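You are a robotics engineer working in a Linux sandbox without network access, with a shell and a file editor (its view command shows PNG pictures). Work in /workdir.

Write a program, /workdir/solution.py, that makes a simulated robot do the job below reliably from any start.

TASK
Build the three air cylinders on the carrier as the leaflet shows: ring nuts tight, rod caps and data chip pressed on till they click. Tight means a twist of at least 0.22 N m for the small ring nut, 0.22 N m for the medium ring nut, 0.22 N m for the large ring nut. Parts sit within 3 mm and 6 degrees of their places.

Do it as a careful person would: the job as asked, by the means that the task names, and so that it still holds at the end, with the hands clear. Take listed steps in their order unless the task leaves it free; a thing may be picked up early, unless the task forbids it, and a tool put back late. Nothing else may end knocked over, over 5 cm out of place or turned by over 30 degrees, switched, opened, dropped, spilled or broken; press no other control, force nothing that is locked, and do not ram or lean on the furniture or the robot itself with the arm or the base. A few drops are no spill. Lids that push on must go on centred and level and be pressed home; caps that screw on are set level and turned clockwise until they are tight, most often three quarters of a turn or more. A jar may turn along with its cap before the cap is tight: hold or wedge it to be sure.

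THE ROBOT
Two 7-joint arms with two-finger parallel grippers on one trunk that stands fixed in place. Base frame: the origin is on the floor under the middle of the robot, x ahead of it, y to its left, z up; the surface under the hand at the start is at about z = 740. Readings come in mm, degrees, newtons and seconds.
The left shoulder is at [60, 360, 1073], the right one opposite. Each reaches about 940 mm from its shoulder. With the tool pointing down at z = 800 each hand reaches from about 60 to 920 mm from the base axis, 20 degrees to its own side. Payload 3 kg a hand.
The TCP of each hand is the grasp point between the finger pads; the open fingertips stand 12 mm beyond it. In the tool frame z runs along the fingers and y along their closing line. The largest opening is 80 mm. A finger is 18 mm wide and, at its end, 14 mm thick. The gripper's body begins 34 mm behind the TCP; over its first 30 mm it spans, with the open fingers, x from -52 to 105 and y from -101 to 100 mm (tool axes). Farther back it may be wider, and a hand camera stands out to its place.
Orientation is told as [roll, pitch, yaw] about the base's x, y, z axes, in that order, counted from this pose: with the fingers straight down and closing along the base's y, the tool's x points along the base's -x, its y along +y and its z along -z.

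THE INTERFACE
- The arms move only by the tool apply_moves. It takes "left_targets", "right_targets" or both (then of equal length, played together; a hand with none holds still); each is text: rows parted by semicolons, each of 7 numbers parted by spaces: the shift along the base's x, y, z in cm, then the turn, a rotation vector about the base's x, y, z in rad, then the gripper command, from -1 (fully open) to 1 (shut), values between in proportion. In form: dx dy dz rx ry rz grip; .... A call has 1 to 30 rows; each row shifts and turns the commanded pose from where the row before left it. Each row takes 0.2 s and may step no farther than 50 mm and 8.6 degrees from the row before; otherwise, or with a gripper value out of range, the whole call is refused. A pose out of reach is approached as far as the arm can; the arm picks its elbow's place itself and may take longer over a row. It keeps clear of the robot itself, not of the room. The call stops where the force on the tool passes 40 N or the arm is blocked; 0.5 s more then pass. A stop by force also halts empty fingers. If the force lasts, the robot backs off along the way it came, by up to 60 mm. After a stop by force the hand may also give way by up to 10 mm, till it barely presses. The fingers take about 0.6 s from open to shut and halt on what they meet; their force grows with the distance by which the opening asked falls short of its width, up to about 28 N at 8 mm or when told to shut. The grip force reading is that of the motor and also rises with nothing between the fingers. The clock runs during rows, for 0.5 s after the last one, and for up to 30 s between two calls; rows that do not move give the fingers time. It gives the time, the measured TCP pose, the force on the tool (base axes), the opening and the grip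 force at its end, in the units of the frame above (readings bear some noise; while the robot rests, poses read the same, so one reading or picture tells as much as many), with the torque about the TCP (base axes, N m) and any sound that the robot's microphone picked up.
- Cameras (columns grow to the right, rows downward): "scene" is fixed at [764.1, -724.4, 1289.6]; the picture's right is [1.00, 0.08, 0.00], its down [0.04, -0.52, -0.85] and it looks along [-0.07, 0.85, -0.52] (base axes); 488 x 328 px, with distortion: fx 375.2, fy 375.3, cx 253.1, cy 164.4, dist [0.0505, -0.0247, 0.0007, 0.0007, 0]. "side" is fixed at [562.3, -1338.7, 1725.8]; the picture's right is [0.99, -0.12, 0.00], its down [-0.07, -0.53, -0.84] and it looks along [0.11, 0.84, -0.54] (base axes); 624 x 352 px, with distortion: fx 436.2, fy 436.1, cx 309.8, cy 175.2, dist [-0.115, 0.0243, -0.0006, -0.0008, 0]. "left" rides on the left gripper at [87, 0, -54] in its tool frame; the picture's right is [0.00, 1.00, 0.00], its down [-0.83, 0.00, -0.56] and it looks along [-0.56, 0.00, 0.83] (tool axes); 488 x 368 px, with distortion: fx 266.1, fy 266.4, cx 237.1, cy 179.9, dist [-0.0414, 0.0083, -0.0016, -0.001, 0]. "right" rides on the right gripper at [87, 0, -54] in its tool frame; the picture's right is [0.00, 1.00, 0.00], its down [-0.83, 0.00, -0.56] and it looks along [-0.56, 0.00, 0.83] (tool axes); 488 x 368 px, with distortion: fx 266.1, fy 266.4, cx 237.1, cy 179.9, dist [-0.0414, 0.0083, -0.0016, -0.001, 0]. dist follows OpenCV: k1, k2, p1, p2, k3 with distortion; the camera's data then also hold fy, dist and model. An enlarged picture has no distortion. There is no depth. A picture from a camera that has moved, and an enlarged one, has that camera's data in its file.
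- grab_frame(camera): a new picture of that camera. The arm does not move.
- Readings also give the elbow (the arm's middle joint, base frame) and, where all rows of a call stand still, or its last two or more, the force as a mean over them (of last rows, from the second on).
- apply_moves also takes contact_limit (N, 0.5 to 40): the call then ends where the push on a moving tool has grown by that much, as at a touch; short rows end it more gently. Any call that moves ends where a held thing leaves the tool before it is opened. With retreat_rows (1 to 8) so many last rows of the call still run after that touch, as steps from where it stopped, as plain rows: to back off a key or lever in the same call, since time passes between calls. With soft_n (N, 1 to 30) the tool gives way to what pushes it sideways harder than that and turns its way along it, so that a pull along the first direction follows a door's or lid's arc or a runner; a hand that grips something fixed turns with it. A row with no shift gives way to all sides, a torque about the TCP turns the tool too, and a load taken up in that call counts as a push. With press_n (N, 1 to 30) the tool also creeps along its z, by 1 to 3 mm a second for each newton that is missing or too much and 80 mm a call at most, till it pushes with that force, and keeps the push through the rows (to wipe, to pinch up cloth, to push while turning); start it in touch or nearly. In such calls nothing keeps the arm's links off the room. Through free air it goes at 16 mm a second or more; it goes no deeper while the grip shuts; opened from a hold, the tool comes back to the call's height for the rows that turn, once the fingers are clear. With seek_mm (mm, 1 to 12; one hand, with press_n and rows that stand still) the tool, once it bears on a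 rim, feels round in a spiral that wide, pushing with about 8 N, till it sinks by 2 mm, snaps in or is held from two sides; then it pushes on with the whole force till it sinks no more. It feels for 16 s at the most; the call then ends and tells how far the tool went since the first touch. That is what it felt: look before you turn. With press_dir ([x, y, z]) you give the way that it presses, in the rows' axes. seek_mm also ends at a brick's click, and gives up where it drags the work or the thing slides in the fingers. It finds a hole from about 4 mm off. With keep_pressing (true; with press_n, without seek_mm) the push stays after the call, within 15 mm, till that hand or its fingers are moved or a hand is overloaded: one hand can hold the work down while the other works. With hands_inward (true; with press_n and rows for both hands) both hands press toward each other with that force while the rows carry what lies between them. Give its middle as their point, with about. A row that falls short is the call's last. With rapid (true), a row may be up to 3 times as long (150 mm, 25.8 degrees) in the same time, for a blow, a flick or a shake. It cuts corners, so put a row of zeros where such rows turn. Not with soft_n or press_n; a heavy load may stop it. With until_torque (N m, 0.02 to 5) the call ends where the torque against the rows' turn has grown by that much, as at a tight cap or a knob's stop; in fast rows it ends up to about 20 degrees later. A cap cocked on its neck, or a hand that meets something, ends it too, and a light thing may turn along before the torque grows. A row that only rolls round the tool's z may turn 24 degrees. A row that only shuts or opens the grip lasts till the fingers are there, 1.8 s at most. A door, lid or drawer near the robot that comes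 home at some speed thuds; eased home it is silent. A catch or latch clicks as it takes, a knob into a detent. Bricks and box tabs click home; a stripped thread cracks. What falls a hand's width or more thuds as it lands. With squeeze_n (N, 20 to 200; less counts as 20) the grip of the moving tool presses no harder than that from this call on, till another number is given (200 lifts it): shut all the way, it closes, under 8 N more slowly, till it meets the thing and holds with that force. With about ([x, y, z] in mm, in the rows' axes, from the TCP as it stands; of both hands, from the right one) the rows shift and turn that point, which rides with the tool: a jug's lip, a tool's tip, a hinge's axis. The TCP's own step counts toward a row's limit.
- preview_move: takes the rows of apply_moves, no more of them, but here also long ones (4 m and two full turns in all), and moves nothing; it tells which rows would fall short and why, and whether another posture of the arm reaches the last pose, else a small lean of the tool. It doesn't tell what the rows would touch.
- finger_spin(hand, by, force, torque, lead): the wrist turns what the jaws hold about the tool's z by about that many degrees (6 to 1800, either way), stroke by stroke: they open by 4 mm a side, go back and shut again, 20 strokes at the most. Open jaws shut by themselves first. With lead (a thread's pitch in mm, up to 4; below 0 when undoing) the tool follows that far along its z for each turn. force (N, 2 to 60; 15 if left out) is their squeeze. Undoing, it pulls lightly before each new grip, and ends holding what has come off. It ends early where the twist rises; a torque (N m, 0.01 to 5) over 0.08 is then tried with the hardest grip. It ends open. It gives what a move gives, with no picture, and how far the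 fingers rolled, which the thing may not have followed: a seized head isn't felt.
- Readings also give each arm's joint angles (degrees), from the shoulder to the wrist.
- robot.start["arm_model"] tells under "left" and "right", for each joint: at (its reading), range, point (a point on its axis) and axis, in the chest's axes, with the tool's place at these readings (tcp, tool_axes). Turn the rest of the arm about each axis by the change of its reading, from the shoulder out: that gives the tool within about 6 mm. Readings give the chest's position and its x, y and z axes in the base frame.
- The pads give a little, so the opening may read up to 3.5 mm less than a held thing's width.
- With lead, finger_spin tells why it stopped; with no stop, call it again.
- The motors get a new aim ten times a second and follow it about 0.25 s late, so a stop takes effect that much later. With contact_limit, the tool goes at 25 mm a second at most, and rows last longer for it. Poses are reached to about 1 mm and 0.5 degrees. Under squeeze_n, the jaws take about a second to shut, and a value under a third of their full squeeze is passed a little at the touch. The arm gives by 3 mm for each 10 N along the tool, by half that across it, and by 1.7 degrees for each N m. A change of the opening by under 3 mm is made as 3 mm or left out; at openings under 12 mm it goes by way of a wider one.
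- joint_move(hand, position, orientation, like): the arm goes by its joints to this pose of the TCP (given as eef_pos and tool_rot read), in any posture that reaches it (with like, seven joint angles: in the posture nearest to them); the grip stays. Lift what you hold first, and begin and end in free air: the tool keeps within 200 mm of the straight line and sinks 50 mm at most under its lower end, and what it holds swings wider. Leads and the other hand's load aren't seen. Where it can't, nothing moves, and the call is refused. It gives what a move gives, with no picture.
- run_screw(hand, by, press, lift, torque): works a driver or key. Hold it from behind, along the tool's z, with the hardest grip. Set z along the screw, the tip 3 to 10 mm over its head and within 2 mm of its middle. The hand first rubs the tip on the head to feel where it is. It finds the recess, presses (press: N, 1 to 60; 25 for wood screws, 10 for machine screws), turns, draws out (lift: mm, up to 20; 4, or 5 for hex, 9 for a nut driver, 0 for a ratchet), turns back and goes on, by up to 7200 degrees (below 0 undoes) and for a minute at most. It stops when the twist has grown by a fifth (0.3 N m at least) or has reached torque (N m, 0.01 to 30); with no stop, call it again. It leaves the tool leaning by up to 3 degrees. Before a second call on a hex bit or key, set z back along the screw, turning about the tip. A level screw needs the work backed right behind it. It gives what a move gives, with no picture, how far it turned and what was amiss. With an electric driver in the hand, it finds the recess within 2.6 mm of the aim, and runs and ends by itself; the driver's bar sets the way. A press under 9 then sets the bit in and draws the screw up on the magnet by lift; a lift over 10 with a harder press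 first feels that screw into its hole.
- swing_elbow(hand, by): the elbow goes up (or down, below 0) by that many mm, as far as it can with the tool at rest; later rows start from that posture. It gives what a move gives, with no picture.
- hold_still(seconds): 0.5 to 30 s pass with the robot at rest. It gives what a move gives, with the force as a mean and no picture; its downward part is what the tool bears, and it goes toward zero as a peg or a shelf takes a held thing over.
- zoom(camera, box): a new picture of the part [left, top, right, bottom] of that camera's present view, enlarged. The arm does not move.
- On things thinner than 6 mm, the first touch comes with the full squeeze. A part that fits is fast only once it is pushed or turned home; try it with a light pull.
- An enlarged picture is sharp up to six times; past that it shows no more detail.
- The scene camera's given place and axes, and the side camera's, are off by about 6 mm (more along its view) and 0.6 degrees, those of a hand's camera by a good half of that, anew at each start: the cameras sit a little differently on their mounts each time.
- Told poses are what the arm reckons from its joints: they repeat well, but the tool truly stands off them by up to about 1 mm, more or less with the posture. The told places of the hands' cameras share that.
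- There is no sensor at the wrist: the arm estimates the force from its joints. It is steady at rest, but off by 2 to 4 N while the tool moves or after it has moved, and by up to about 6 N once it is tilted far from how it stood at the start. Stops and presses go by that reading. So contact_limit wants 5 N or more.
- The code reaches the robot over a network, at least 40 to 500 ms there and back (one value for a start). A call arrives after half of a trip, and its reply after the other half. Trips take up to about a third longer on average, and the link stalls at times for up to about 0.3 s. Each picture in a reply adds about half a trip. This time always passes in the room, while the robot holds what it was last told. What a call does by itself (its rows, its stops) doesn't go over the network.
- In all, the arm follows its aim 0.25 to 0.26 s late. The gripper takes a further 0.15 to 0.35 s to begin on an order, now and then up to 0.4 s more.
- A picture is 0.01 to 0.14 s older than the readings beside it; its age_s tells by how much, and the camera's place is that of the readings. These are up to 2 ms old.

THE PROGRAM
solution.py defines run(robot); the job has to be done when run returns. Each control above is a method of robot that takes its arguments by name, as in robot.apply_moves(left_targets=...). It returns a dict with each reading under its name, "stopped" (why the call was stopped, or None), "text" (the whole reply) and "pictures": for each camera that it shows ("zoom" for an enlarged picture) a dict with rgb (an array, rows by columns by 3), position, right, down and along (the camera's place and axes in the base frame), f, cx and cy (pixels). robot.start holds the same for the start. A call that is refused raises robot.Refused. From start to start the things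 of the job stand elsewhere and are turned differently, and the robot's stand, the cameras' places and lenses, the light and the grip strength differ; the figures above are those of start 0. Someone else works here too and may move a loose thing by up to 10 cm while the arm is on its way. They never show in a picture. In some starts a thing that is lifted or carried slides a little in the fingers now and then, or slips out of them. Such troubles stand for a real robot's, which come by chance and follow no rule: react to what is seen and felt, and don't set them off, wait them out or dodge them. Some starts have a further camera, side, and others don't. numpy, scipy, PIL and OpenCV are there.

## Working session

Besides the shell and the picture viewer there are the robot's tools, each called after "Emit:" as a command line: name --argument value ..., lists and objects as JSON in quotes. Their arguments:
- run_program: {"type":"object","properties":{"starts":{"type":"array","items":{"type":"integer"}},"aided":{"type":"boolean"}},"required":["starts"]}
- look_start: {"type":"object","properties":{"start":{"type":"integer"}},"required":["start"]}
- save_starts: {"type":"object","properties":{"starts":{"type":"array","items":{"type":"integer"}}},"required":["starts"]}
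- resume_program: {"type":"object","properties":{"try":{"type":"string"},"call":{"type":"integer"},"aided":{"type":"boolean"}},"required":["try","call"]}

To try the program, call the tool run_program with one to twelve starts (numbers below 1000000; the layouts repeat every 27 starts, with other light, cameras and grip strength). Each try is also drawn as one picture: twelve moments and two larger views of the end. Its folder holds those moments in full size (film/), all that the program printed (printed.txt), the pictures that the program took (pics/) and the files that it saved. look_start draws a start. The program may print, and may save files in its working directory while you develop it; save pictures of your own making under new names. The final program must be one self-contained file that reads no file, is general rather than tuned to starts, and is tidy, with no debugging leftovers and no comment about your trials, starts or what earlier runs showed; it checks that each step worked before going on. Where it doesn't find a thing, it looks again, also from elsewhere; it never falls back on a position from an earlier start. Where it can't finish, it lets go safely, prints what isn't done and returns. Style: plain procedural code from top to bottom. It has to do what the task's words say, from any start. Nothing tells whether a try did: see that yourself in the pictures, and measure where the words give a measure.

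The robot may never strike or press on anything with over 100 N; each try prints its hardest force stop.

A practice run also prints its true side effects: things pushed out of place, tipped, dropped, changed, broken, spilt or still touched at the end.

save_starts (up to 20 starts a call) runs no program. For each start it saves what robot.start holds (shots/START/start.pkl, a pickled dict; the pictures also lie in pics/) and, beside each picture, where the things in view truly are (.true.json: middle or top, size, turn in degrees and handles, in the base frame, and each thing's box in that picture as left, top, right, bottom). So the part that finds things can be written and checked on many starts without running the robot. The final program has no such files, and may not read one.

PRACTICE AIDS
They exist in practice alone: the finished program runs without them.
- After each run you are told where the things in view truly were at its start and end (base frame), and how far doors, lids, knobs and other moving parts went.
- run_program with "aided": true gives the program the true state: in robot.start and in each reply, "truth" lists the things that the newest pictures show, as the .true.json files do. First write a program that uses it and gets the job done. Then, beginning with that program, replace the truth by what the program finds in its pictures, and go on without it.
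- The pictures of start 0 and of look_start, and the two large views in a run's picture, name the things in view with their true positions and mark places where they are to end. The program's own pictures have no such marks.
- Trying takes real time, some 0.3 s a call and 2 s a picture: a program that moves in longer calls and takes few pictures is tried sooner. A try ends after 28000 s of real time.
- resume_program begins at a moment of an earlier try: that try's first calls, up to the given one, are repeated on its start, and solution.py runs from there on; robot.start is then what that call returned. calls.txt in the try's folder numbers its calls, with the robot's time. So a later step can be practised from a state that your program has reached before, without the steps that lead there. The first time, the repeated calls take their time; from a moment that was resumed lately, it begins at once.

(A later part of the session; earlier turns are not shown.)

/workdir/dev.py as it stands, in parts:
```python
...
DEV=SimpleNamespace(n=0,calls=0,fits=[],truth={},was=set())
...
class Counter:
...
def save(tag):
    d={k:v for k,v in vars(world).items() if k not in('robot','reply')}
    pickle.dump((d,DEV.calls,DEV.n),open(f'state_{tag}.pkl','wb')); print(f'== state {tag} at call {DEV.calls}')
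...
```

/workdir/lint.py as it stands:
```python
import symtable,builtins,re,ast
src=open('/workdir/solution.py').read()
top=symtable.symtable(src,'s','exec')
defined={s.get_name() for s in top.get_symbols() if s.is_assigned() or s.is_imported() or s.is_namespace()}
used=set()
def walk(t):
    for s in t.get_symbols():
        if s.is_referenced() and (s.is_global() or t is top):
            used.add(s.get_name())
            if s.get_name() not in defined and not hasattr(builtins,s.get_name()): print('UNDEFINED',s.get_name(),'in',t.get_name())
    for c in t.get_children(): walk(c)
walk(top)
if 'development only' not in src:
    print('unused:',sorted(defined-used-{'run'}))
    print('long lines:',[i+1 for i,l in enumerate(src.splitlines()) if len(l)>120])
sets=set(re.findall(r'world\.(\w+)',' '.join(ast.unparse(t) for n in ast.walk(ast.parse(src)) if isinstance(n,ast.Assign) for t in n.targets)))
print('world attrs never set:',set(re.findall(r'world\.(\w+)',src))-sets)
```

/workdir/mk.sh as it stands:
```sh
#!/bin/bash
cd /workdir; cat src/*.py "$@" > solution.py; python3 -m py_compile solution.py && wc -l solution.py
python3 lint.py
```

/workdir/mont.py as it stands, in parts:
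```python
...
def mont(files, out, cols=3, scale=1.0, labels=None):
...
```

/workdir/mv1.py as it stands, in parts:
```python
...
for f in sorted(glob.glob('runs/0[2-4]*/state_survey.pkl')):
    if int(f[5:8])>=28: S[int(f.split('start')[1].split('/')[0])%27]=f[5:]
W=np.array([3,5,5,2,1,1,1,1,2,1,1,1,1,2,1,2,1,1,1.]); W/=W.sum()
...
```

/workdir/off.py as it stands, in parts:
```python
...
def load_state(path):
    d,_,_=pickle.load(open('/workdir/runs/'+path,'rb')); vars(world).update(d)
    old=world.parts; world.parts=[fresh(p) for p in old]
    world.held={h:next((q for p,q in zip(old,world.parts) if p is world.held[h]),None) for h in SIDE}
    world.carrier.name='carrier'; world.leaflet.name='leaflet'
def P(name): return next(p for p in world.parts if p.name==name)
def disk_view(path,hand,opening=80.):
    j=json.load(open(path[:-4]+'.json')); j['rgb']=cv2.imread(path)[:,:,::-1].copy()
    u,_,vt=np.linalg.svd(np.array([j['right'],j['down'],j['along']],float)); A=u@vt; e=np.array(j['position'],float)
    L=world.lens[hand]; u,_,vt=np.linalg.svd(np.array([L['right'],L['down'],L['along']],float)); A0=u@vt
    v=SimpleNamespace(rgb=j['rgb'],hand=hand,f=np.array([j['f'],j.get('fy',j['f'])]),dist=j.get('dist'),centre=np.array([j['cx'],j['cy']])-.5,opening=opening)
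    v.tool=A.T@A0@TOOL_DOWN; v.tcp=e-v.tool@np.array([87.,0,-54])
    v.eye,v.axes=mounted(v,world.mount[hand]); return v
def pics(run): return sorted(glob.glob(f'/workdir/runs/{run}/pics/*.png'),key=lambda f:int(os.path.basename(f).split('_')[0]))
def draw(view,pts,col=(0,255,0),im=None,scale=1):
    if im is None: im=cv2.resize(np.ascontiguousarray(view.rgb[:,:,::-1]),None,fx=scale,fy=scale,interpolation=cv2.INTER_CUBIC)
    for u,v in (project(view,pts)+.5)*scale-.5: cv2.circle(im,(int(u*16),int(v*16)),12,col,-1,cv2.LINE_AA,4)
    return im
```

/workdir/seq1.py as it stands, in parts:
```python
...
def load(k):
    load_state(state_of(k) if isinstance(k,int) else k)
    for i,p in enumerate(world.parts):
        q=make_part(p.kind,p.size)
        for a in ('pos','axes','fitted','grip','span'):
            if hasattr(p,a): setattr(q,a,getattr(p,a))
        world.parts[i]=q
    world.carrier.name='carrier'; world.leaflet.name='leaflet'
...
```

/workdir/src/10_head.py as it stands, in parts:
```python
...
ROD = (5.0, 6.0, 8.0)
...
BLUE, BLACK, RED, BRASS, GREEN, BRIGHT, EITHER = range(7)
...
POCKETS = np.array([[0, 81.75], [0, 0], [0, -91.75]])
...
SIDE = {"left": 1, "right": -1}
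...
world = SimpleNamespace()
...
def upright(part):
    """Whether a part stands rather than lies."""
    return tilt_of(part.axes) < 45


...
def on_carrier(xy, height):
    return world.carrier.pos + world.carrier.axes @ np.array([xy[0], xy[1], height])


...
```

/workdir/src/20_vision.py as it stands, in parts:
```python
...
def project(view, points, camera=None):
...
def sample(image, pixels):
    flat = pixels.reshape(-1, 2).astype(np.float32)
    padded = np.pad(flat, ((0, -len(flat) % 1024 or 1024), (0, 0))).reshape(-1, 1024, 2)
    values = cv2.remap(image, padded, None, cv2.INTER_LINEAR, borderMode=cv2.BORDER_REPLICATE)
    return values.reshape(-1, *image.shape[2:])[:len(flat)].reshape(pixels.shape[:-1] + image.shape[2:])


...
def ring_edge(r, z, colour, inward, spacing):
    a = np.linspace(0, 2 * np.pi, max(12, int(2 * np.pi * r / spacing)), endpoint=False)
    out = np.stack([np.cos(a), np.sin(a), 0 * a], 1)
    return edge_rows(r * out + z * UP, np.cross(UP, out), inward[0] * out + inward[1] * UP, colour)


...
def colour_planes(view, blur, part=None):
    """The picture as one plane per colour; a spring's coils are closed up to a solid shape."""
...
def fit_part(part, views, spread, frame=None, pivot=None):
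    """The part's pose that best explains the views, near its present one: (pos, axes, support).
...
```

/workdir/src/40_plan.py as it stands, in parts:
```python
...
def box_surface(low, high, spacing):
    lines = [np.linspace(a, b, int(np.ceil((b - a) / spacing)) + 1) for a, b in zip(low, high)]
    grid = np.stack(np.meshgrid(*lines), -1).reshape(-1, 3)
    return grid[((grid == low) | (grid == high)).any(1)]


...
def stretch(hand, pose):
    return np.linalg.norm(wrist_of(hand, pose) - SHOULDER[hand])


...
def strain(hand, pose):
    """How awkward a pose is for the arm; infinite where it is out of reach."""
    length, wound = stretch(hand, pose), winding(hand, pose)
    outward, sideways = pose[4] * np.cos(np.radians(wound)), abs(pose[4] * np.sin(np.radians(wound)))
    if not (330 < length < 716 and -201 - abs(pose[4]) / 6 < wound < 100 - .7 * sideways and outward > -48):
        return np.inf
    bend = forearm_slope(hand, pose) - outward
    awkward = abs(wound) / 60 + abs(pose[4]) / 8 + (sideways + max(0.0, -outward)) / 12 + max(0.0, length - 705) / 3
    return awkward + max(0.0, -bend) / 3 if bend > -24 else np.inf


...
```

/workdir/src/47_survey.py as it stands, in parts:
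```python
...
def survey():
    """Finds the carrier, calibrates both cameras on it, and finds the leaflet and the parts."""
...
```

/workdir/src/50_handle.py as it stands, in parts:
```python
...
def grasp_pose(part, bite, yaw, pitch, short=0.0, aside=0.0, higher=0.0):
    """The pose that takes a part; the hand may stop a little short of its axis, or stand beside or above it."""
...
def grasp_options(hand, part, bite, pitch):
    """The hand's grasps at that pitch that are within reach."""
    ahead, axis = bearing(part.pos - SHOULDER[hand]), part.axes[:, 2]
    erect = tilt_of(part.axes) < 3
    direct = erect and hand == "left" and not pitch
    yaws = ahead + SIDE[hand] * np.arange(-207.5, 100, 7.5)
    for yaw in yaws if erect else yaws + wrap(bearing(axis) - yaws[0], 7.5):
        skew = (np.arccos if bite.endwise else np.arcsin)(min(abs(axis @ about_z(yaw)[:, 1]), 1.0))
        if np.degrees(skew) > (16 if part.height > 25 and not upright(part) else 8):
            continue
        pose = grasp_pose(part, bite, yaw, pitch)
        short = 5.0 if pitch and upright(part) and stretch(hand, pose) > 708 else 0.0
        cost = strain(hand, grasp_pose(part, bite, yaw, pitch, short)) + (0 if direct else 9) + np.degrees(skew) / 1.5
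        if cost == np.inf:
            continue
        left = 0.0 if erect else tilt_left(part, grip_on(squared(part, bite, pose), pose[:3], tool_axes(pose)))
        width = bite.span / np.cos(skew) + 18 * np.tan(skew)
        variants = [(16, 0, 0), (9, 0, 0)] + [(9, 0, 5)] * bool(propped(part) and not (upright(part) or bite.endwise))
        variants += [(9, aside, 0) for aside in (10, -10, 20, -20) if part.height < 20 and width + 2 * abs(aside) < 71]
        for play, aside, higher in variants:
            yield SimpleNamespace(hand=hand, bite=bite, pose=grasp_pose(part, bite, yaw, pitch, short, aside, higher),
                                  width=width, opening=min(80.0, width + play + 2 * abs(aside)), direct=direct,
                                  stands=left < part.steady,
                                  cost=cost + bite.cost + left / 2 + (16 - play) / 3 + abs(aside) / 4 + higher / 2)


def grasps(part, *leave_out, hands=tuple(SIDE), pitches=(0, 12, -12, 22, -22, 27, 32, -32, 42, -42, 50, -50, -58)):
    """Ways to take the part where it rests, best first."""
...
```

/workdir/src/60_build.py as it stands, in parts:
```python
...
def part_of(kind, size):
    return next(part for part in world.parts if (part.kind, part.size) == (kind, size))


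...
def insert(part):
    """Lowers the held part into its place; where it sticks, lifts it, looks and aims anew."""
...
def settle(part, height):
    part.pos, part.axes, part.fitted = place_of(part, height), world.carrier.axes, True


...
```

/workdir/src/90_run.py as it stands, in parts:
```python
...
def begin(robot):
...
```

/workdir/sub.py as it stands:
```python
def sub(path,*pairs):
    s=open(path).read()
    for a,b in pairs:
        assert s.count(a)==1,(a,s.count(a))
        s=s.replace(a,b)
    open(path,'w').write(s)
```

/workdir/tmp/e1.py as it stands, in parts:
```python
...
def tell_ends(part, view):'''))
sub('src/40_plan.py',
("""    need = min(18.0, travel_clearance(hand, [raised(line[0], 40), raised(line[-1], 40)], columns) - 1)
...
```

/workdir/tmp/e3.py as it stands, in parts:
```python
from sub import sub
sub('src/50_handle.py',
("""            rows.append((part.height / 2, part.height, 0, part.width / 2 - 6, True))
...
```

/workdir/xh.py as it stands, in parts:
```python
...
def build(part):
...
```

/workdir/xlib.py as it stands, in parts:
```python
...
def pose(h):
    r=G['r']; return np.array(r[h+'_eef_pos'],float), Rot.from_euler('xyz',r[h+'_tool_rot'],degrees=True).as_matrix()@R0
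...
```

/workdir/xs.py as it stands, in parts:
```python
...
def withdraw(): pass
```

```bash
cd /workdir && ls runs/042_start55/pics | grep png | tr '\n' ' ' | cut -c1-3000; sed -n '195,256p' runs/042_start55/calls.txt | cut -c1-60 | tr '\n' ';'; cat mont.py
```

```text
000_left.png 000_right.png 000_scene.png 000_side.png 001_left.png 005_zoom.png 006_zoom.png 008_zoom.png 011_zoom.png 015_zoom.png 016_zoom.png 017_zoom.png 020_zoom.png 021_zoom.png 024_zoom.png 025_zoom.png 026_right.png 029_left.png 030_right.png 031_zoom.png 032_zoom.png 033_zoom.png 035_zoom.png 036_zoom.png 037_zoom.png 038_zoom.png 039_zoom.png 040_zoom.png 041_zoom.png 042_zoom.png 043_zoom.png 045_zoom.png 046_zoom.png 047_zoom.png 048_zoom.png 049_zoom.png 050_left.png 051_zoom.png 052_zoom.png 054_zoom.png 055_zoom.png 056_zoom.png 057_zoom.png 058_zoom.png 059_zoom.png 060_zoom.png 065_zoom.png 069_zoom.png 071_zoom.png 074_zoom.png 085_zoom.png 086_zoom.png 090_zoom.png 094_zoom.png 096_zoom.png 099_zoom.png 106_zoom.png 107_zoom.png 112_zoom.png 116_zoom.png 118_zoom.png 122_zoom.png 131_zoom.png 135_zoom.png 137_zoom.png 139_zoom.png 145_zoom.png 146_zoom.png 149_zoom.png 153_zoom.png 155_zoom.png 157_zoom.png 164_zoom.png 165_zoom.png 168_zoom.png 172_zoom.png 174_zoom.png 177_zoom.png 182_zoom.png 183_zoom.png 187_zoom.png 190_zoom.png 192_zoom.png 194_zoom.png 201_zoom.png 202_zoom.png 205_zoom.png 209_zoom.png 211_zoom.png 214_zoom.png 220_zoom.png 221_zoom.png 224_zoom.png 227_zoom.png 229_zoom.png 232_zoom.png 239_zoom.png 243_zoom.png 246_zoom.png 248_zoom.png 250_zoom.png 257_zoom.png 260_zoom.png 263_zoom.png 265_zoom.png 268_zoom.png 274_zoom.png 277_zoom.png 281_zoom.png 283_zoom.png 285_zoom.png 293_zoom.png 294_zoom.png 297_zoom.png 300_zoom.png 302_zoom.png 304_zoom.png 311_zoom.png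 312_zoom.png 315_zoom.png 318_zoom.png 320_zoom.png 324_zoom.png 333_zoom.png 334_zoom.png 339_zoom.png 342_zoom.png 344_zoom.png 347_zoom.png 356_zoom.png 359_zoom.png 361_zoom.png 364_zoom.png 372_zoom.png 395_zoom.png 396_zoom.png 400_zoom.png 403_zoom.png 405_zoom.png 408_zoom.png 416_zoom.png 429_zoom.png 430_zoom.png 434_zoom.png 437_zoom.png 440_right.png 441_zoom.png 444_zoom.png 447_zoom.png 449_zoom.png 452_zoom.png 459_zoom.png 463_zoom.png 465_zoom.png 467_zoom.png 475_zoom.png 485_zoom.png 486_zoom.png 489_zoom.png 492_zoom.png 494_zoom.png 497_zoom.png 507_zoom.png 508_zoom.png 512_zoom.png 515_zoom.png 517_zoom.png 520_zoom.png 527_zoom.png 530_zoom.png 533_zoom.png 535_zoom.png 540_zoom.png 546_zoom.png 547_zoom.png 550_zoom.png 553_zoom.png 555_zoom.png 558_zoom.png 564_zoom.png 567_zoom.png 570_zoom.png 573_zoom.png 581_zoom.png 582_zoom.png 
195 288.7 s zoom;196 290.5 s apply_moves;197 290.6 s zoom;198 295.2 s apply_moves;199 295.3 s zoom;200 297.1 s apply_moves;201 298.2 s apply_moves;202 299.3 s apply_moves;203 303.9 s apply_moves;204 305.0 s apply_moves;205 307.1 s apply_moves;206 307.2 s zoom;207 307.9 s preview_move;208 311.6 s apply_moves;209 311.8 s zoom;210 315.0 s apply_moves;211 316.3 s apply_moves;212 316.4 s zoom;213 318.2 s apply_moves;214 318.4 s zoom;215 323.4 s apply_moves;216 323.6 s zoom;217 325.4 s apply_moves;218 326.4 s apply_moves;219 331.3 s apply_moves;220 332.6 s apply_moves;221 334.6 s apply_moves;222 334.8 s zoom;223 335.4 s preview_move;224 339.4 s apply_moves;225 339.5 s zoom;226 342.8 s apply_moves;227 344.0 s apply_moves;228 344.2 s zoom;229 346.0 s apply_moves;230 346.2 s zoom;231 351.4 s apply_moves;232 351.6 s zoom;233 353.4 s apply_moves;234 354.5 s apply_moves;235 359.3 s apply_moves;236 360.6 s apply_moves;237 362.7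 s apply_moves;238 362.8 s zoom;239 363.4 s preview_move;240 367.6 s apply_moves;241 367.7 s zoom;242 370.9 s apply_moves;243 372.2 s apply_moves;244 372.3 s zoom;245 374.1 s apply_moves;246 374.3 s zoom;247 379.4 s apply_moves;248 379.6 s zoom;249 381.4 s apply_moves;250 382.4 s apply_moves;251 386.3 s apply_moves;252 388.5 s apply_moves;253 389.8 s apply_moves;254 391.1 s apply_moves;255 391.2 s zoom;256 391.5 s zoom;import sys, cv2, numpy as np
def mont(files, out, cols=3, scale=1.0, labels=None):
    ims=[cv2.imread(f) if isinstance(f,str) else f for f in files]
    ims=[cv2.resize(i,None,fx=scale,fy=scale,interpolation=cv2.INTER_AREA if scale<1 else cv2.INTER_CUBIC) for i in ims]
    h=max(i.shape[0] for i in ims); w=max(i.shape[1] for i in ims)
    rows=(len(ims)+cols-1)//cols
    M=np.zeros((rows*h,cols*w,3),np.uint8)
    for k,i in enumerate(ims):
        r,c=divmod(k,cols); M[r*h:r*h+i.shape[0],c*w:c*w+i.shape[1]]=i
        t=labels[k] if labels else (files[k][-28:] if isinstance(files[k],str) else str(k))
        cv2.putText(M,t,(c*w+3,r*h+12),cv2.FONT_HERSHEY_SIMPLEX,0.4,(0,255,255),1)
    cv2.imwrite(out,M)
if __name__=='__main__':
    mont(sys.argv[4:],sys.argv[1],int(sys.argv[2]),float(sys.argv[3]))
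```

```bash
cd /workdir && p=runs/042_start55/pics; python3 mont.py m.png 5 0.6 $p/{246,248,250,257,260,263,265,268,274,277,281,283,285,293,294}_zoom.png
```

```text
(no output)
```

View /workdir/m.png

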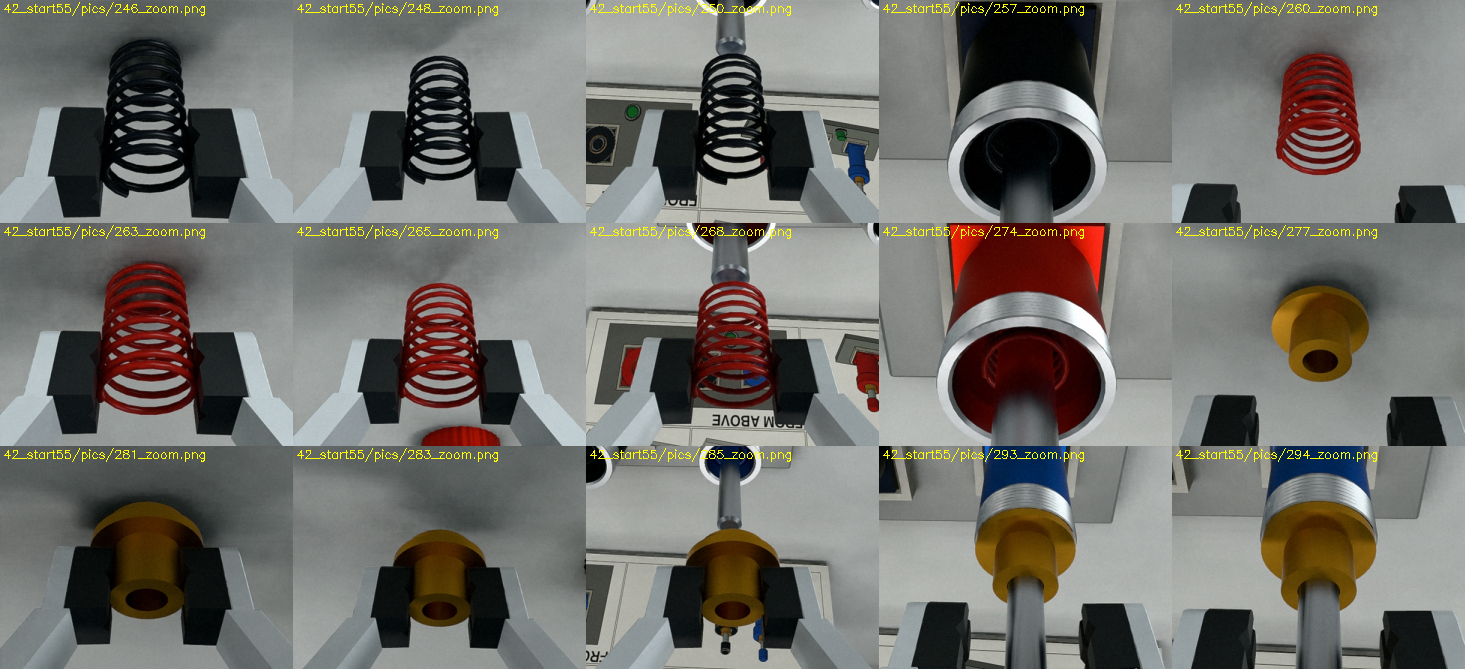

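```bash
cd /workdir && cat off.py; sed -n 1,110p src/20_vision.py; cat runs/042_start55/pics/257_zoom.json
```

```text
import sys,pickle,json,glob,time,os
exec(''.join(open(f).read() for f in sorted(glob.glob('/workdir/src/*.py'))))
np.set_printoptions(precision=2,suppress=True,linewidth=200)
def fresh(p):
    q=make_part(p.kind,p.size)
    for a in ('pos','axes','fitted','grip','span','bite'):
        if hasattr(p,a): setattr(q,a,getattr(p,a))
    return q
def load_state(path):
    d,_,_=pickle.load(open('/workdir/runs/'+path,'rb')); vars(world).update(d)
    old=world.parts; world.parts=[fresh(p) for p in old]
    world.held={h:next((q for p,q in zip(old,world.parts) if p is world.held[h]),None) for h in SIDE}
    world.carrier.name='carrier'; world.leaflet.name='leaflet'
def P(name): return next(p for p in world.parts if p.name==name)
def disk_view(path,hand,opening=80.):
    j=json.load(open(path[:-4]+'.json')); j['rgb']=cv2.imread(path)[:,:,::-1].copy()
    u,_,vt=np.linalg.svd(np.array([j['right'],j['down'],j['along']],float)); A=u@vt; e=np.array(j['position'],float)
    L=world.lens[hand]; u,_,vt=np.linalg.svd(np.array([L['right'],L['down'],L['along']],float)); A0=u@vt
    v=SimpleNamespace(rgb=j['rgb'],hand=hand,f=np.array([j['f'],j.get('fy',j['f'])]),dist=j.get('dist'),centre=np.array([j['cx'],j['cy']])-.5,opening=opening)
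    v.tool=A.T@A0@TOOL_DOWN; v.tcp=e-v.tool@np.array([87.,0,-54])
    v.eye,v.axes=mounted(v,world.mount[hand]); return v
def pics(run): return sorted(glob.glob(f'/workdir/runs/{run}/pics/*.png'),key=lambda f:int(os.path.basename(f).split('_')[0]))
def draw(view,pts,col=(0,255,0),im=None,scale=1):
    if im is None: im=cv2.resize(np.ascontiguousarray(view.rgb[:,:,::-1]),None,fx=scale,fy=scale,interpolation=cv2.INTER_CUBIC)
    for u,v in (project(view,pts)+.5)*scale-.5: cv2.circle(im,(int(u*16),int(v*16)),12,col,-1,cv2.LINE_AA,4)
    return im
# ---------------------------------------------------------------- pictures

def make_view(picture, hand):
    """A hand camera's picture together with the hand's state at that moment."""
    view = SimpleNamespace(rgb=picture["rgb"], hand=hand, opening=opening_of(hand), dist=picture.get("dist"),
                           f=np.array([picture["f"], picture.get("fy", picture["f"])]),
                           centre=np.array([picture["cx"], picture["cy"]]) - .5)
    view.tcp, view.tool = tool_of(hand)
    view.eye, view.axes = mounted(view, world.mount[hand])
    return view


def told_mount(picture, hand):
    """The camera's place and rotation vector in the tool's frame, as the robot tells them."""
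    tcp, tool = tool_of(hand)
    axes = np.array([picture["right"], picture["down"], picture["along"]], float)
    return np.concatenate([(picture["position"] - tcp) @ tool,
                           Rotation.from_matrix(tool.T @ axes.T).as_rotvec(degrees=True)])


def mounted(view, mount):
    return view.tcp + view.tool @ mount[:3], (view.tool @ turn(mount[3:6])).T


def project(view, points, camera=None):
    eye, axes = camera or (view.eye, view.axes)
    p = (points - eye) @ axes.T
    xy = p[..., :2] / np.maximum(p[..., 2:], 1.0)
    if view.dist is not None:
        k1, k2, p1, p2, k3 = view.dist
        x, y = np.moveaxis(np.clip(xy, -1.5, 1.5), -1, 0)
        r = x * x + y * y
        g = 1 + r * (k1 + r * (k2 + r * k3))
        xy = np.stack([x * g + 2 * p1 * x * y + p2 * (r + 2 * x * x),
                       y * g + p1 * (r + 2 * y * y) + 2 * p2 * x * y], -1)
    return xy * view.f + view.centre


def in_picture(view, pixels, border=3):
    rows, columns = view.rgb.shape[:2]
    return ((pixels >= border) & (pixels < np.array([columns, rows]) - 1 - border)).all(-1)


def pixels_per_mm(view, point):
    return view.f[0] / max((point - view.eye) @ view.axes[2], 20.0)


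def sample(image, pixels):
    flat = pixels.reshape(-1, 2).astype(np.float32)
    padded = np.pad(flat, ((0, -len(flat) % 1024 or 1024), (0, 0))).reshape(-1, 1024, 2)
    values = cv2.remap(image, padded, None, cv2.INTER_LINEAR, borderMode=cv2.BORDER_REPLICATE)
    return values.reshape(-1, *image.shape[2:])[:len(flat)].reshape(pixels.shape[:-1] + image.shape[2:])


def grab(hand):
    return make_view(world.robot.grab_frame(camera=hand)["pictures"][hand], hand)


def zoom(hand, box):
    reply = world.robot.zoom(camera=hand, box=[int(round(v)) for v in box])
    return make_view(reply["pictures"]["zoom"], hand)


def look_at(hand, point, radius):
    """An enlarged picture of what lies within the radius of a point."""
    whole = make_view(world.lens[hand], hand)
    size = np.array(whole.rgb.shape[1::-1], float)
    half = size * np.clip(radius * pixels_per_mm(whole, point) / size[1], 1 / 11, 1 / 2)
    centre = np.clip(project(whole, point), half, size - half)
    return zoom(hand, [*(centre - half), *(centre + half)])


# ---------------------------------------------------------------- outlines

def edge_rows(points, tangents, inward, colour):
    """Edge samples as rows: point, tangent, the way into the colour, and the colour."""
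    rows = np.empty((len(points), 10))
    rows[:, :3], rows[:, 3:6], rows[:, 6:9], rows[:, 9] = points, tangents, inward, colour
    return rows


def line_edge(a, b, inward, colour, spacing):
    a, b = np.array(a, float), np.array(b, float)
    count = max(2, int(np.linalg.norm(b - a) / spacing))
    return edge_rows(np.linspace(a, b, count), unit(b - a), inward, colour)


def ring_edge(r, z, colour, inward, spacing):
    a = np.linspace(0, 2 * np.pi, max(12, int(2 * np.pi * r / spacing)), endpoint=False)
    out = np.stack([np.cos(a), np.sin(a), 0 * a], 1)
    return edge_rows(r * out + z * UP, np.cross(UP, out), inward[0] * out + inward[1] * UP, colour)


def square_edge(half, z, colour, rise, spacing):
    sides = [about_z(a) for a in (0, 90, 180, 270)]
    return np.vstack([line_edge(s @ [half, 1.5 - half, z], s @ [half, half - 1.5, z], s @ [-1, 0, rise],
                                colour, spacing) for s in sides])


def hidden(view, points, part):
    """Which of a part's points lie behind a finger, the leaflet or another part, as the camera sees them."""
    eye, ends = (view.eye - view.tcp) @ view.tool, (points - view.tcp) @ view.tool
    result = leaflet_gap(points) < -3
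    for low, high in finger_boxes(view.opening):
        result |= cuts_box(np.array(low) - .7, np.array(high) + .7, eye, ends)
    for other in world.parts:
        if other.name != part.name and other.pos is not None:
            result |= cuts_part(other, (view.eye - other.pos) @ other.axes, (points - other.pos) @ other.axes, .4)
    return result

{"position": [677.6, 158.5, 924.2], "right": [-0.003, 1.0, -0.0048], "down": [0.8269, 0.0052, 0.5625], "along": [0.5625, -0.0024, -0.8269], "f": 896.5, "cx": 230.3, "cy": 170.1, "age_s": 0.042}
```

```bash
cd /workdir && cat > sp1.py <<'E'
exec(open('off.py').read())
out=[]; ims=[]
for run in sorted(os.listdir('runs')):
    f=f'runs/{run}/state_large_spring.pkl'
    if int(run[:3])<28 or not os.path.exists(f): continue
    try: load_state(f[5:])
    except Exception as e: print(run,e); continue
    ps=[p for p in pics(run) if p.endswith('zoom.png')]
    J=[json.load(open(p[:-4]+'.json')) for p in ps]
    for size in range(3):
        sp=part_of('spring',size); ba=part_of('barrel',size); pi=part_of('piston',size)
        c=[p for p,j in zip(ps,J) if abs(j['position'][1]-ba.pos[1])<6 and abs(j['position'][0]+87-ba.pos[0])<8 and abs(j['position'][2]-54-world.table-129)<4.5]
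        best=None
        for p in c[-3:]:
            v=disk_view(p,'left',sp.width+10)
            keep=[(q,q.pos) for q in world.parts if q.kind in('spring',)]
            bp,_,sup=fit_part(ba,[v],(.8,.8,.01,.01,.01,.01))
            plane,coil=colour_planes(v,.8)[...,BRIGHT]+6,ring_edge(sp.width/2-.8,33.2,EITHER,(1,0),.7)
            coil=coil[np.abs(coil[:,:3]@v.axes[0])>ROD[size]+1]
            d=box_surface([-3.6,-3.6,0],[3.6,3.6,0],.2)
            places=np.array([bp[0],bp[1],world.table+34])+d[:,None]
            i,o,u=(sample(plane,project(v,places+coil[:,:3]+by*coil[:,6:9])) for by in(-1.2,0,1.2))
            s=np.log(o/np.maximum(i,u)).mean(1); k=s.argmax()
            if best is None or s[k]>best[0]: best=(s[k],d[k,:2],bp[:2]-on_carrier(POCKETS[size],0)[:2],p,draw(v,(places[k]+coil[::3,:3])))
        if best: out.append((run,size,*best[:4])); ims.append(best[4])
R=np.array([[o[1],o[2],*o[3],*o[4]] for o in out])
r=np.hypot(R[:,2],R[:,3]); rc=np.hypot(R[:,2]+R[:,4],R[:,3]+R[:,5])
print(len(R)); 
for s in range(3):
    m=R[:,0]==s; print(s,'mean',R[m,2:4].mean(0),'sd',R[m,2:4].std(0),'r sorted',np.sort(r[m])[-8:],'vs pocket',np.sort(rc[m])[-6:],'barrel',R[m,4:].mean(0),R[m,4:].std(0))
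from mont import mont
k=np.argsort(-r)[:12]; mont([ims[i] for i in k],'m.png',4,.75,[f'{out[i][0]} {out[i][2]:.2f} {out[i][3]}' for i in k])
E
python3 sp1.py
```

```text
108
0 mean [-0.65  0.16] sd [1.   0.75] r sorted [1.72 1.79 1.8  2.   2.51 2.68 2.81 3.03] vs pocket [2.05 2.08 2.61 2.79 2.98 3.84] barrel [0.77 0.25] [0.94 0.54]
1 mean [-1.    0.04] sd [0.74 0.49] r sorted [1.61 1.71 1.8  1.8  1.97 2.04 2.15 2.41] vs pocket [2.03 2.04 2.12 2.41 2.45 2.84] barrel [0.67 0.  ] [0.6 0.5]
2 mean [-0.67 -0.11] sd [0.87 0.76] r sorted [1.46 1.65 1.81 1.81 1.84 2.04 2.86 4.02] vs pocket [2.11 2.23 2.97 3.35 3.79 3.86] barrel [ 0.46 -0.33] [0.78 0.54]
```

View /workdir/m.png

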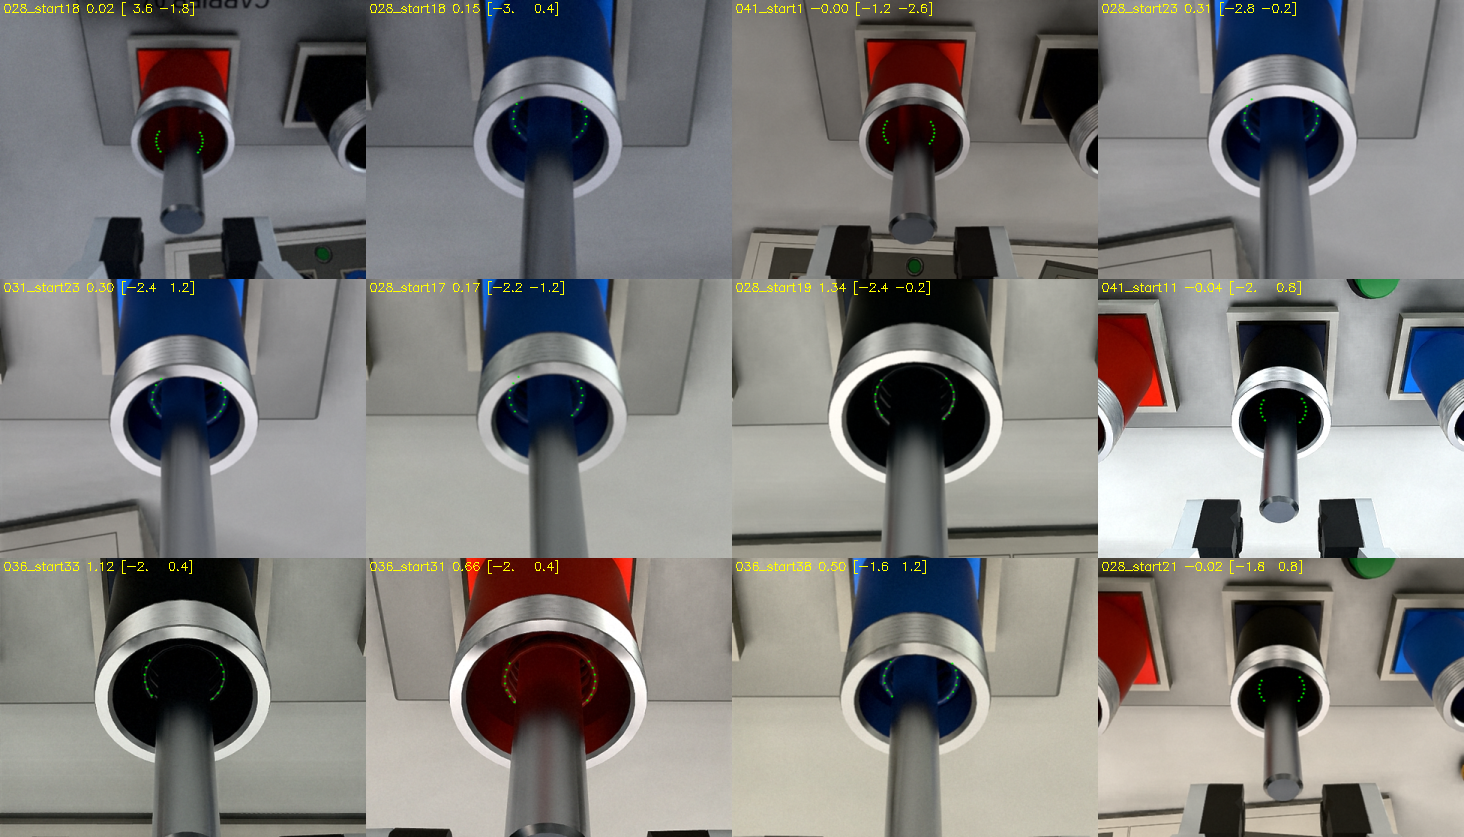

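```bash
cd /workdir && python3 - <<'E'
from sub import sub
sub('src/40_plan.py',
("if not (330 < length < 716 and","if not (330 < length < 720.5 and"),
("""    awkward = abs(wound) / 60 + abs(pose[4]) / 8 + (sideways + max(0.0, -outward)) / 12 + max(0.0, length - 705) / 3
""","""    awkward = abs(wound) / 60 + abs(pose[4]) / 8 + (sideways + max(0.0, -outward)) / 12
    awkward += max(0.0, length - 705) / 3 + 2.5 * max(0.0, length - 716)
"""))
sub('src/50_handle.py',
("""        pose = grasp_pose(part, bite, yaw, pitch)
        short = 5.0 if pitch and upright(part) and stretch(hand, pose) > 708 else 0.0
        cost = strain(hand, grasp_pose(part, bite, yaw, pitch, short)) + (0 if direct else 9) + np.degrees(skew) / 1.5
        if cost == np.inf:
""","""        pose, short = grasp_pose(part, bite, yaw, pitch), 0.0
        if pitch and upright(part) and stretch(hand, pose) > 708:  # far off, the fingers' corners have to do
            short = np.clip((stretch(hand, pose) - 718) / .93, 5, 12.5 + part.width / 5)
        cost = strain(hand, grasp_pose(part, bite, yaw, pitch, short)) + (0 if direct else 9) + np.degrees(skew) / 1.5
        cost += max(0.0, short - 5)
        if cost == np.inf:
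"""))
E
python3 - <<'E'
exec(open('/workdir/off.py').read())
load_state('044_start58/state_ready.pkl'); p=P('small barrel'); print(p.pos)
for g in grasps(p)[:5]: print(g.hand,g.pose,round(g.room,1),round(g.cost,1),stretch(g.hand,g.pose))
E
time python3 mv1.py 1500 | tail -45
```

```text
[979.26 306.47 740.18]
left [ 960.24  314.67  794.18 -203.33  -58.  ] 12.1 45.5 718.6036995624905
left [958.15 306.77 794.18  -0.83  42.  ] 9.1 42.9 719.7565520715282
left [ 960.24  314.67  794.18 -203.33  -58.  ] 12.1 47.8 718.6036995624905
left [958.15 306.77 794.18  -0.83  42.  ] 9.1 45.2 719.7565520715282
left [ 957.76  303.95  794.18 -173.33  -58.  ] 8.3 44.5 718.2049402979584
25 layoutsmultiprocessing.pool.RemoteTraceback: 
"""
Traceback (most recent call last):
  File "/workdir/mv1.py", line 18, in job
    lay,p,p0=setup(seed)
             ~~~~~^^^^^^
  File "/workdir/mv1.py", line 9, in setup
    i=rng.choice(19,p=W); p=world.parts[i]
                            ~~~~~~~~~~~^^^
IndexError: list index out of range
"""

The above exception was the direct cause of the following exception:

Traceback (most recent call last):
  File "/workdir/mv1.py", line 24, in <module>
    with Pool(2) as pool: R=[r for r in pool.map(job,range(N),8) if r]
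                                        ~~~~~~~~^^^^^^^^^^^^^^^^
IndexError: list index out of range

real	4m51.276s
user	9m36.681s
sys	0m0.351s
```

```bash
cd /workdir && sed -i 's/if int(f\[5:8\])>=28:/if 28<=int(f[5:8])<=42:/' mv1.py && cat > xr4.py <<'E'
def job(robot):
    robot.start["pictures"]={h:robot.grab_frame(camera=h)["pictures"][h] for h in SIDE}
    begin(Counter(robot)); DEV.calls=100
    chip=world.parts.pop(0)
    survey(); settle(chip,12); world.parts.insert(0,chip); save('ready')
    build(P('small barrel')); withdraw(); print('the barrel is in')
E
./mk.sh dev.py xd.py xr4.py
```

```text
2017 solution.py
world attrs never set: set()
```

Emit:
resume_program --try "042_start58" --call 100

```text
start 58: the program ran to its end; ended at 234 s after 66 calls; force stops 0; side effects: none; picture: runs/045_start58/film.png
truly, at the start (base frame, mm): small barrel middle [921.0, 365.0, 771.0], turned -116.0 degrees; small piston middle [693.0, -94.0, 788.0], turned -62.0 degrees; small spring middle [745.0, 587.0, 757.0], turned -116.0 degrees; small guide bush middle [568.0, 415.0, 751.0], turned -60.0 degrees; medium barrel middle [762.0, -52.0, 771.0], turned -116.0 degrees; medium piston middle [652.0, 319.0, 788.0], turned -73.0 degrees; medium spring middle [639.0, -111.0, 757.0], turned -84.0 degrees; medium guide bush middle [697.0, 425.0, 751.0], turned -65.0 degrees; large barrel middle [641.0, 48.0, 771.0], turned -89.0 degrees; large piston middle [714.0, 347.0, 788.0], turned -72.0 degrees; large spring middle [587.0, -83.0, 757.0], turned -123.0 degrees; large guide bush middle [809.0, 443.0, 751.0], turned -105.0 degrees; small ring nut middle [796.0, -125.0, 748.0], turned -107.0 degrees; small rod cap middle [599.0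, -267.0, 748.0], turned -55.0 degrees; medium ring nut middle [559.0, 528.0, 748.0], turned -105.0 degrees; medium rod cap middle [843.0, -244.0, 748.0], turned -76.0 degrees
truly, at the end (base frame, mm): small barrel middle [1010.0, 310.0, 771.0], turned 171.0 degrees; small piston middle [693.0, -94.0, 788.0], turned -62.0 degrees; small spring middle [745.0, 587.0, 757.0], turned -116.0 degrees; small guide bush middle [568.0, 415.0, 751.0], turned -60.0 degrees; medium barrel middle [762.0, -52.0, 771.0], turned -116.0 degrees; medium piston middle [652.0, 319.0, 788.0], turned -73.0 degrees; medium spring middle [639.0, -111.0, 757.0], turned -84.0 degrees; medium guide bush middle [697.0, 425.0, 751.0], turned -65.0 degrees; large barrel middle [641.0, 48.0, 771.0], turned -89.0 degrees; large piston middle [714.0, 347.0, 788.0], turned -72.0 degrees; large spring middle [587.0, -83.0, 757.0], turned -123.0 degrees; large guide bush middle [809.0, 443.0, 751.0], turned -105.0 degrees; small ring nut middle [796.0, -125.0, 748.0], turned -107.0 degrees; small rod cap middle [599.0, -267.0, 748.0], turned -55.0 degrees; medium ring nut middle [559.0, 528.0, 748.0], turned -105.0 degrees; medium rod cap middle [843.0, -244.0, 748.0], turned -76.0 degrees
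the small barrel did not come between the fingers; looking for it
!!! LOST small barrel [978.35 304.28 740.12] [156] t=222.2 [958.2 302.3 830.2   6.7  42. ] F=[0.9, 0.2, 1.3] M=[-0.24, 0.18, -0.32] j=[7, 79, -7, 42, -10, 19, 23] w=49.3 
stopped: CRASH Trouble('neither hand can get at the small barrel')
cpu 21
```

```bash
cd /workdir && tail -32 runs/045_start58/log.txt | cut -c1-330; tail -16 runs/045_start58/calls.txt; ls runs/045_start58/pics | tail -20 | tr '\n' ' '; ls runs/045_start58/fits
```

```text
the small barrel did not come between the fingers; looking for it
!!! LOST small barrel [978.35 304.28 740.12] [156] t=222.2 [958.2 302.3 830.2   6.7  42. ] F=[0.9, 0.2, 1.3] M=[-0.24, 0.18, -0.32] j=[7, 79, -7, 42, -10, 19, 23] w=49.3 gf=0.0  [156] t=222.2 [ 470.4 -500.4 1020.2   -0.2    0. ] F=[-0.1, 1.5, -1.4] M=[-0.26, -0.02, 0.3] j=[-16, -16, -2, 144, -1, 52, -18] w=79.8 gf=0.1 
== state lost156 at call 156
   ident [162] small barrel at [1010.  310.  771.] -> small barrel 0.84 [1010.33  310.41  771.12] tilt 0
!! LOOKED ROUND [978.35 304.28 740.12]
!!! FOUND small barrel [1010.33  310.41  771.12] [-0. -0.  1.]
   fit 3 small barrel sup=0.78 pos=[1010.35  310.29  740.12] d=[ 0.03 -0.13  0.  ] tilt=[-0. -0.] yaw=171.5
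   fit 4 small barrel sup=0.89 pos=[1010.43  310.34  740.12] d=[ 0.07  0.05 -0.  ] tilt=[-0. -0.] yaw=171.4
!! LOOKED ROUND [1010.33  310.41  740.12]
Traceback (most recent call last):
  File "solution.py", line 1995, in run
    try: job(robot)
         ~~~^^^^^^^
  File "solution.py", line 2017, in job
    build(P('small barrel')); withdraw(); print('the barrel is in')
    ~~~~~^^^^^^^^^^^^^^^^^^^
  File "solution.py", line 1963, in g
    r=f(*a,**k); after(r,*a,**k); return r
  File "solution.py", line 1863, in build
    return fit_in(part)
  File "solution.py", line 1825, in fit_in
    fetch(part)
    ~~~~~^^^^^^
  File "solution.py", line 1605, in fetch
    elif grasp := pick(part, ways):
                  ~~~~^^^^^^^^^^^^
  File "solution.py", line 1963, in g
    r=f(*a,**k); after(r,*a,**k); return r
  File "solution.py", line 1494, in pick
    raise Trouble(f"neither hand can get at the {part.name}")
<run_path>.Trouble: neither hand can get at the small barrel
stopped: CRASH Trouble('neither hand can get at the small barrel')
151 209.5 s apply_moves
152 209.7 s preview_move
153 213.1 s apply_moves
154 213.3 s zoom
155 217.1 s apply_moves
156 218.9 s apply_moves
157 220.3 s apply_moves
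158 222.2 s apply_moves
159 222.3 s grab_frame
160 224.1 s apply_moves
161 227.9 s apply_moves
162 229.0 s apply_moves
163 229.1 s grab_frame
164 232.1 s zoom
165 233.9 s apply_moves
166 234.0 s zoom
174_zoom.json 174_zoom.png 175_zoom.json 175_zoom.png 176_zoom.json 176_zoom.png 177_zoom.json 177_zoom.png 178_zoom.json 178_zoom.png 183_zoom.json 183_zoom.png 188_scene.json 188_scene.png 192_left.json 192_left.png 193_zoom.json 193_zoom.png 195_zoom.json 195_zoom.png 001.jpg
001.pkl
002.jpg
002.pkl
003.jpg
004.jpg
```

View /workdir/runs/045_start58/film.png

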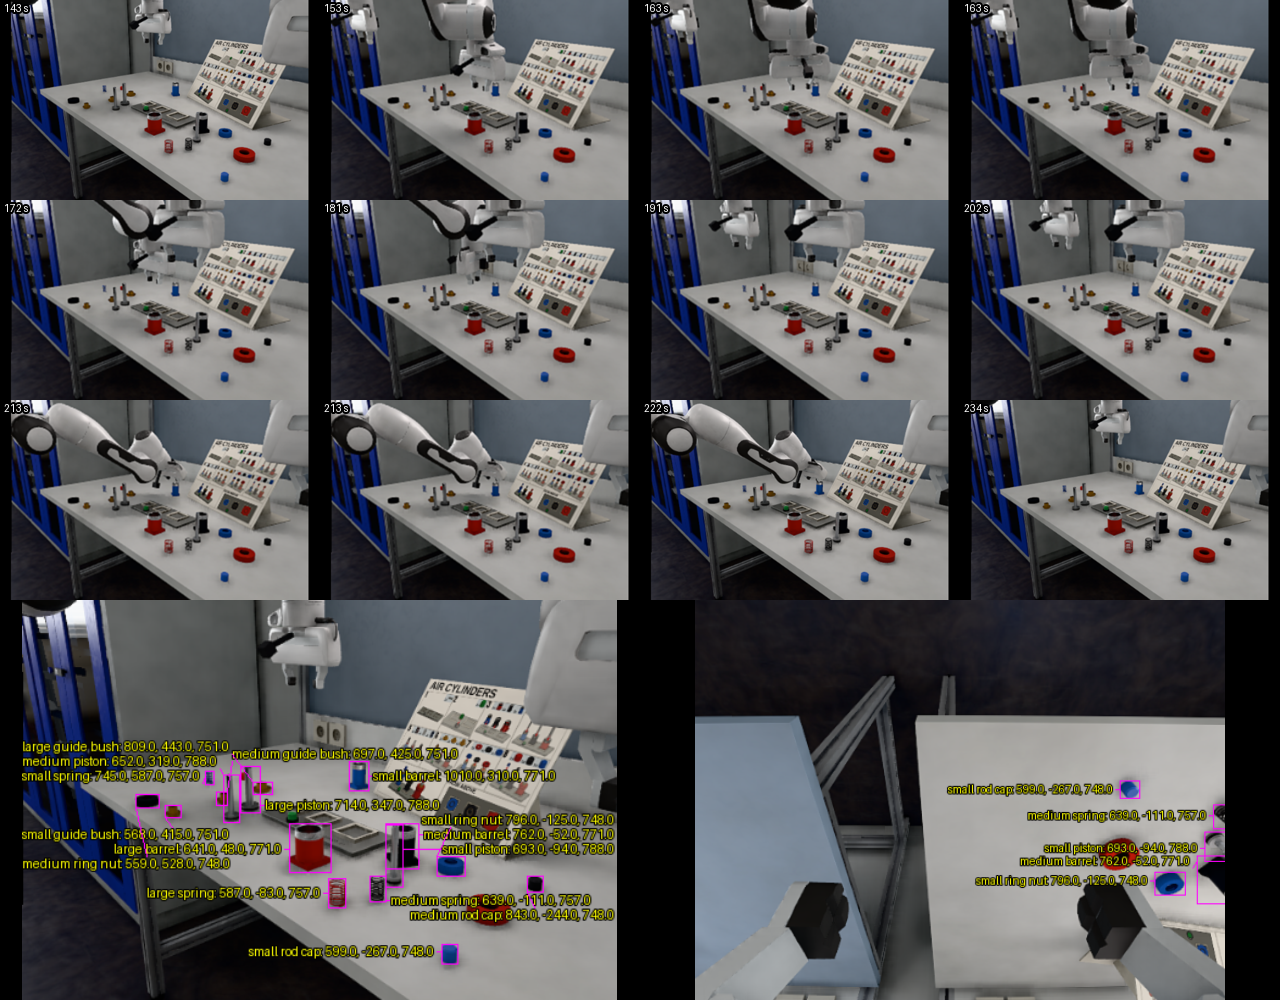

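```bash
cd /workdir && cp bak/solution_v5.py solution.py && python3 - <<'E'
from sub import sub
sub('src/50_handle.py',
("5, 12.5 + part.width / 5)","5, 8)"),
("  # far off, the fingers' corners have to do",""))
E
time timeout 570 python3 mv1.py 1500 | tail -45
```

```text
25 layouts
80 lay2 large guide bush [910. 373.]->[966. 379.] reach 906 leaflet 82 alone 0
84 lay23 large guide bush [923. 441.]->[995. 389.] reach 935 leaflet 119 alone 0
103 lay18 medium barrel [889.  11.]->[949. -61.] reach 938 leaflet 103 alone 0
114 lay26 large guide bush [916. 446.]->[963. 504.] reach 914 leaflet 214 alone 0
136 lay4 small barrel [920. 363.]->[975. 389.] reach 915 leaflet 115 alone 0
144 lay9 small ring nut [ 886. -148.]->[ 950. -122.] reach 921 leaflet 151 alone 0
163 lay25 small ring nut [ 866. -172.]->[ 946. -159.] reach 908 leaflet 229 alone 0
170 lay10 small ring nut [ 905. -140.]->[ 995. -164.] reach 956 leaflet 155 alone 0
315 lay5 small ring nut [878. -48.]->[929. -95.] reach 908 leaflet 176 alone 0
330 lay2 large rod cap [934. 504.]->[1015.  461.] reach 961 leaflet 175 alone 0
394 lay9 small ring nut [ 886. -148.]->[ 957. -114.] reach 930 leaflet 141 alone 0
411 lay4 small barrel [920. 363.]->[1001.  305.] reach 943 leaflet 40 alone 0
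420 lay10 small ring nut [ 905. -140.]->[ 998. -174.] reach 957 leaflet 165 alone 0
473 lay13 small ring nut [862. -50.]->[857.  11.] reach 870 leaflet 80 alone 0
535 lay3 large rod cap [930. 536.]->[934. 603.] reach 907 leaflet 290 alone 0
542 lay7 large rod cap [930. 523.]->[975. 489.] reach 924 leaflet 31 alone 0
550 lay15 medium barrel [861. -27.]->[943. -81.] reach 926 leaflet 88 alone 0
569 lay9 small ring nut [ 886. -148.]->[926. -69.] reach 914 leaflet 105 alone 0
602 lay17 medium barrel [869.   8.]->[939. -52.] reach 932 leaflet 42 alone 0
653 lay18 medium barrel [889.  11.]->[924. -51.] reach 918 leaflet 89 alone 0
755 lay2 large guide bush [910. 373.]->[977. 341.] reach 918 leaflet 50 alone 0
800 lay15 medium barrel [861. -27.]->[936. -21.] reach 940 leaflet 80 alone 0
832 lay21 large rod cap [916. 487.]->[1013.  511.] reach 965 leaflet 234 alone 0
872 lay12 large rod cap [926. 468.]->[1016.  469.] reach 962 leaflet 145 alone 0
875 lay15 medium barrel [861. -27.]->[932. -46.] reach 927 leaflet 90 alone 0
950 lay15 medium barrel [861. -27.]->[914.  25.] reach 917 leaflet 88 alone 0
1013 lay25 small ring nut [ 866. -172.]->[ 941. -132.] reach 910 leaflet 204 alone 0
1060 lay3 large rod cap [930. 536.]->[1012.  586.] reach 979 leaflet 285 alone 0
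1075 lay15 small ring nut [ 893. -115.]->[ 953. -125.] reach 923 leaflet 91 alone 0
1151 lay16 large guide bush [919. 379.]->[969. 443.] reach 913 leaflet 138 alone 0
1245 lay10 small ring nut [ 905. -140.]->[ 992. -149.] reach 956 leaflet 140 alone 0
1277 lay17 medium barrel [869.   8.]->[935. -57.] reach 926 leaflet 48 alone 0
1286 lay4 small barrel [920. 363.]->[972. 388.] reach 912 leaflet 114 alone 22
1305 lay2 large rod cap [934. 504.]->[979. 454.] reach 924 leaflet 157 alone 0
1342 lay7 large rod cap [930. 523.]->[1021.  490.] reach 969 leaflet 31 alone 0
1382 lay21 large rod cap [916. 487.]->[1011.  506.] reach 962 leaflet 230 alone 0
1390 lay5 small ring nut [878. -48.]->[939. -56.] reach 930 leaflet 135 alone 0
1400 lay15 medium barrel [861. -27.]->[916. -28.] reach 918 leaflet 99 alone 0
1425 lay15 medium barrel [861. -27.]->[951. -30.] reach 950 leaflet 70 alone 0
1475 lay15 medium barrel [861. -27.]->[913.   5.] reach 924 leaflet 93 alone 0
40 of 1500
real	4m48.650s
user	9m31.890s
sys	0m0.387s
```

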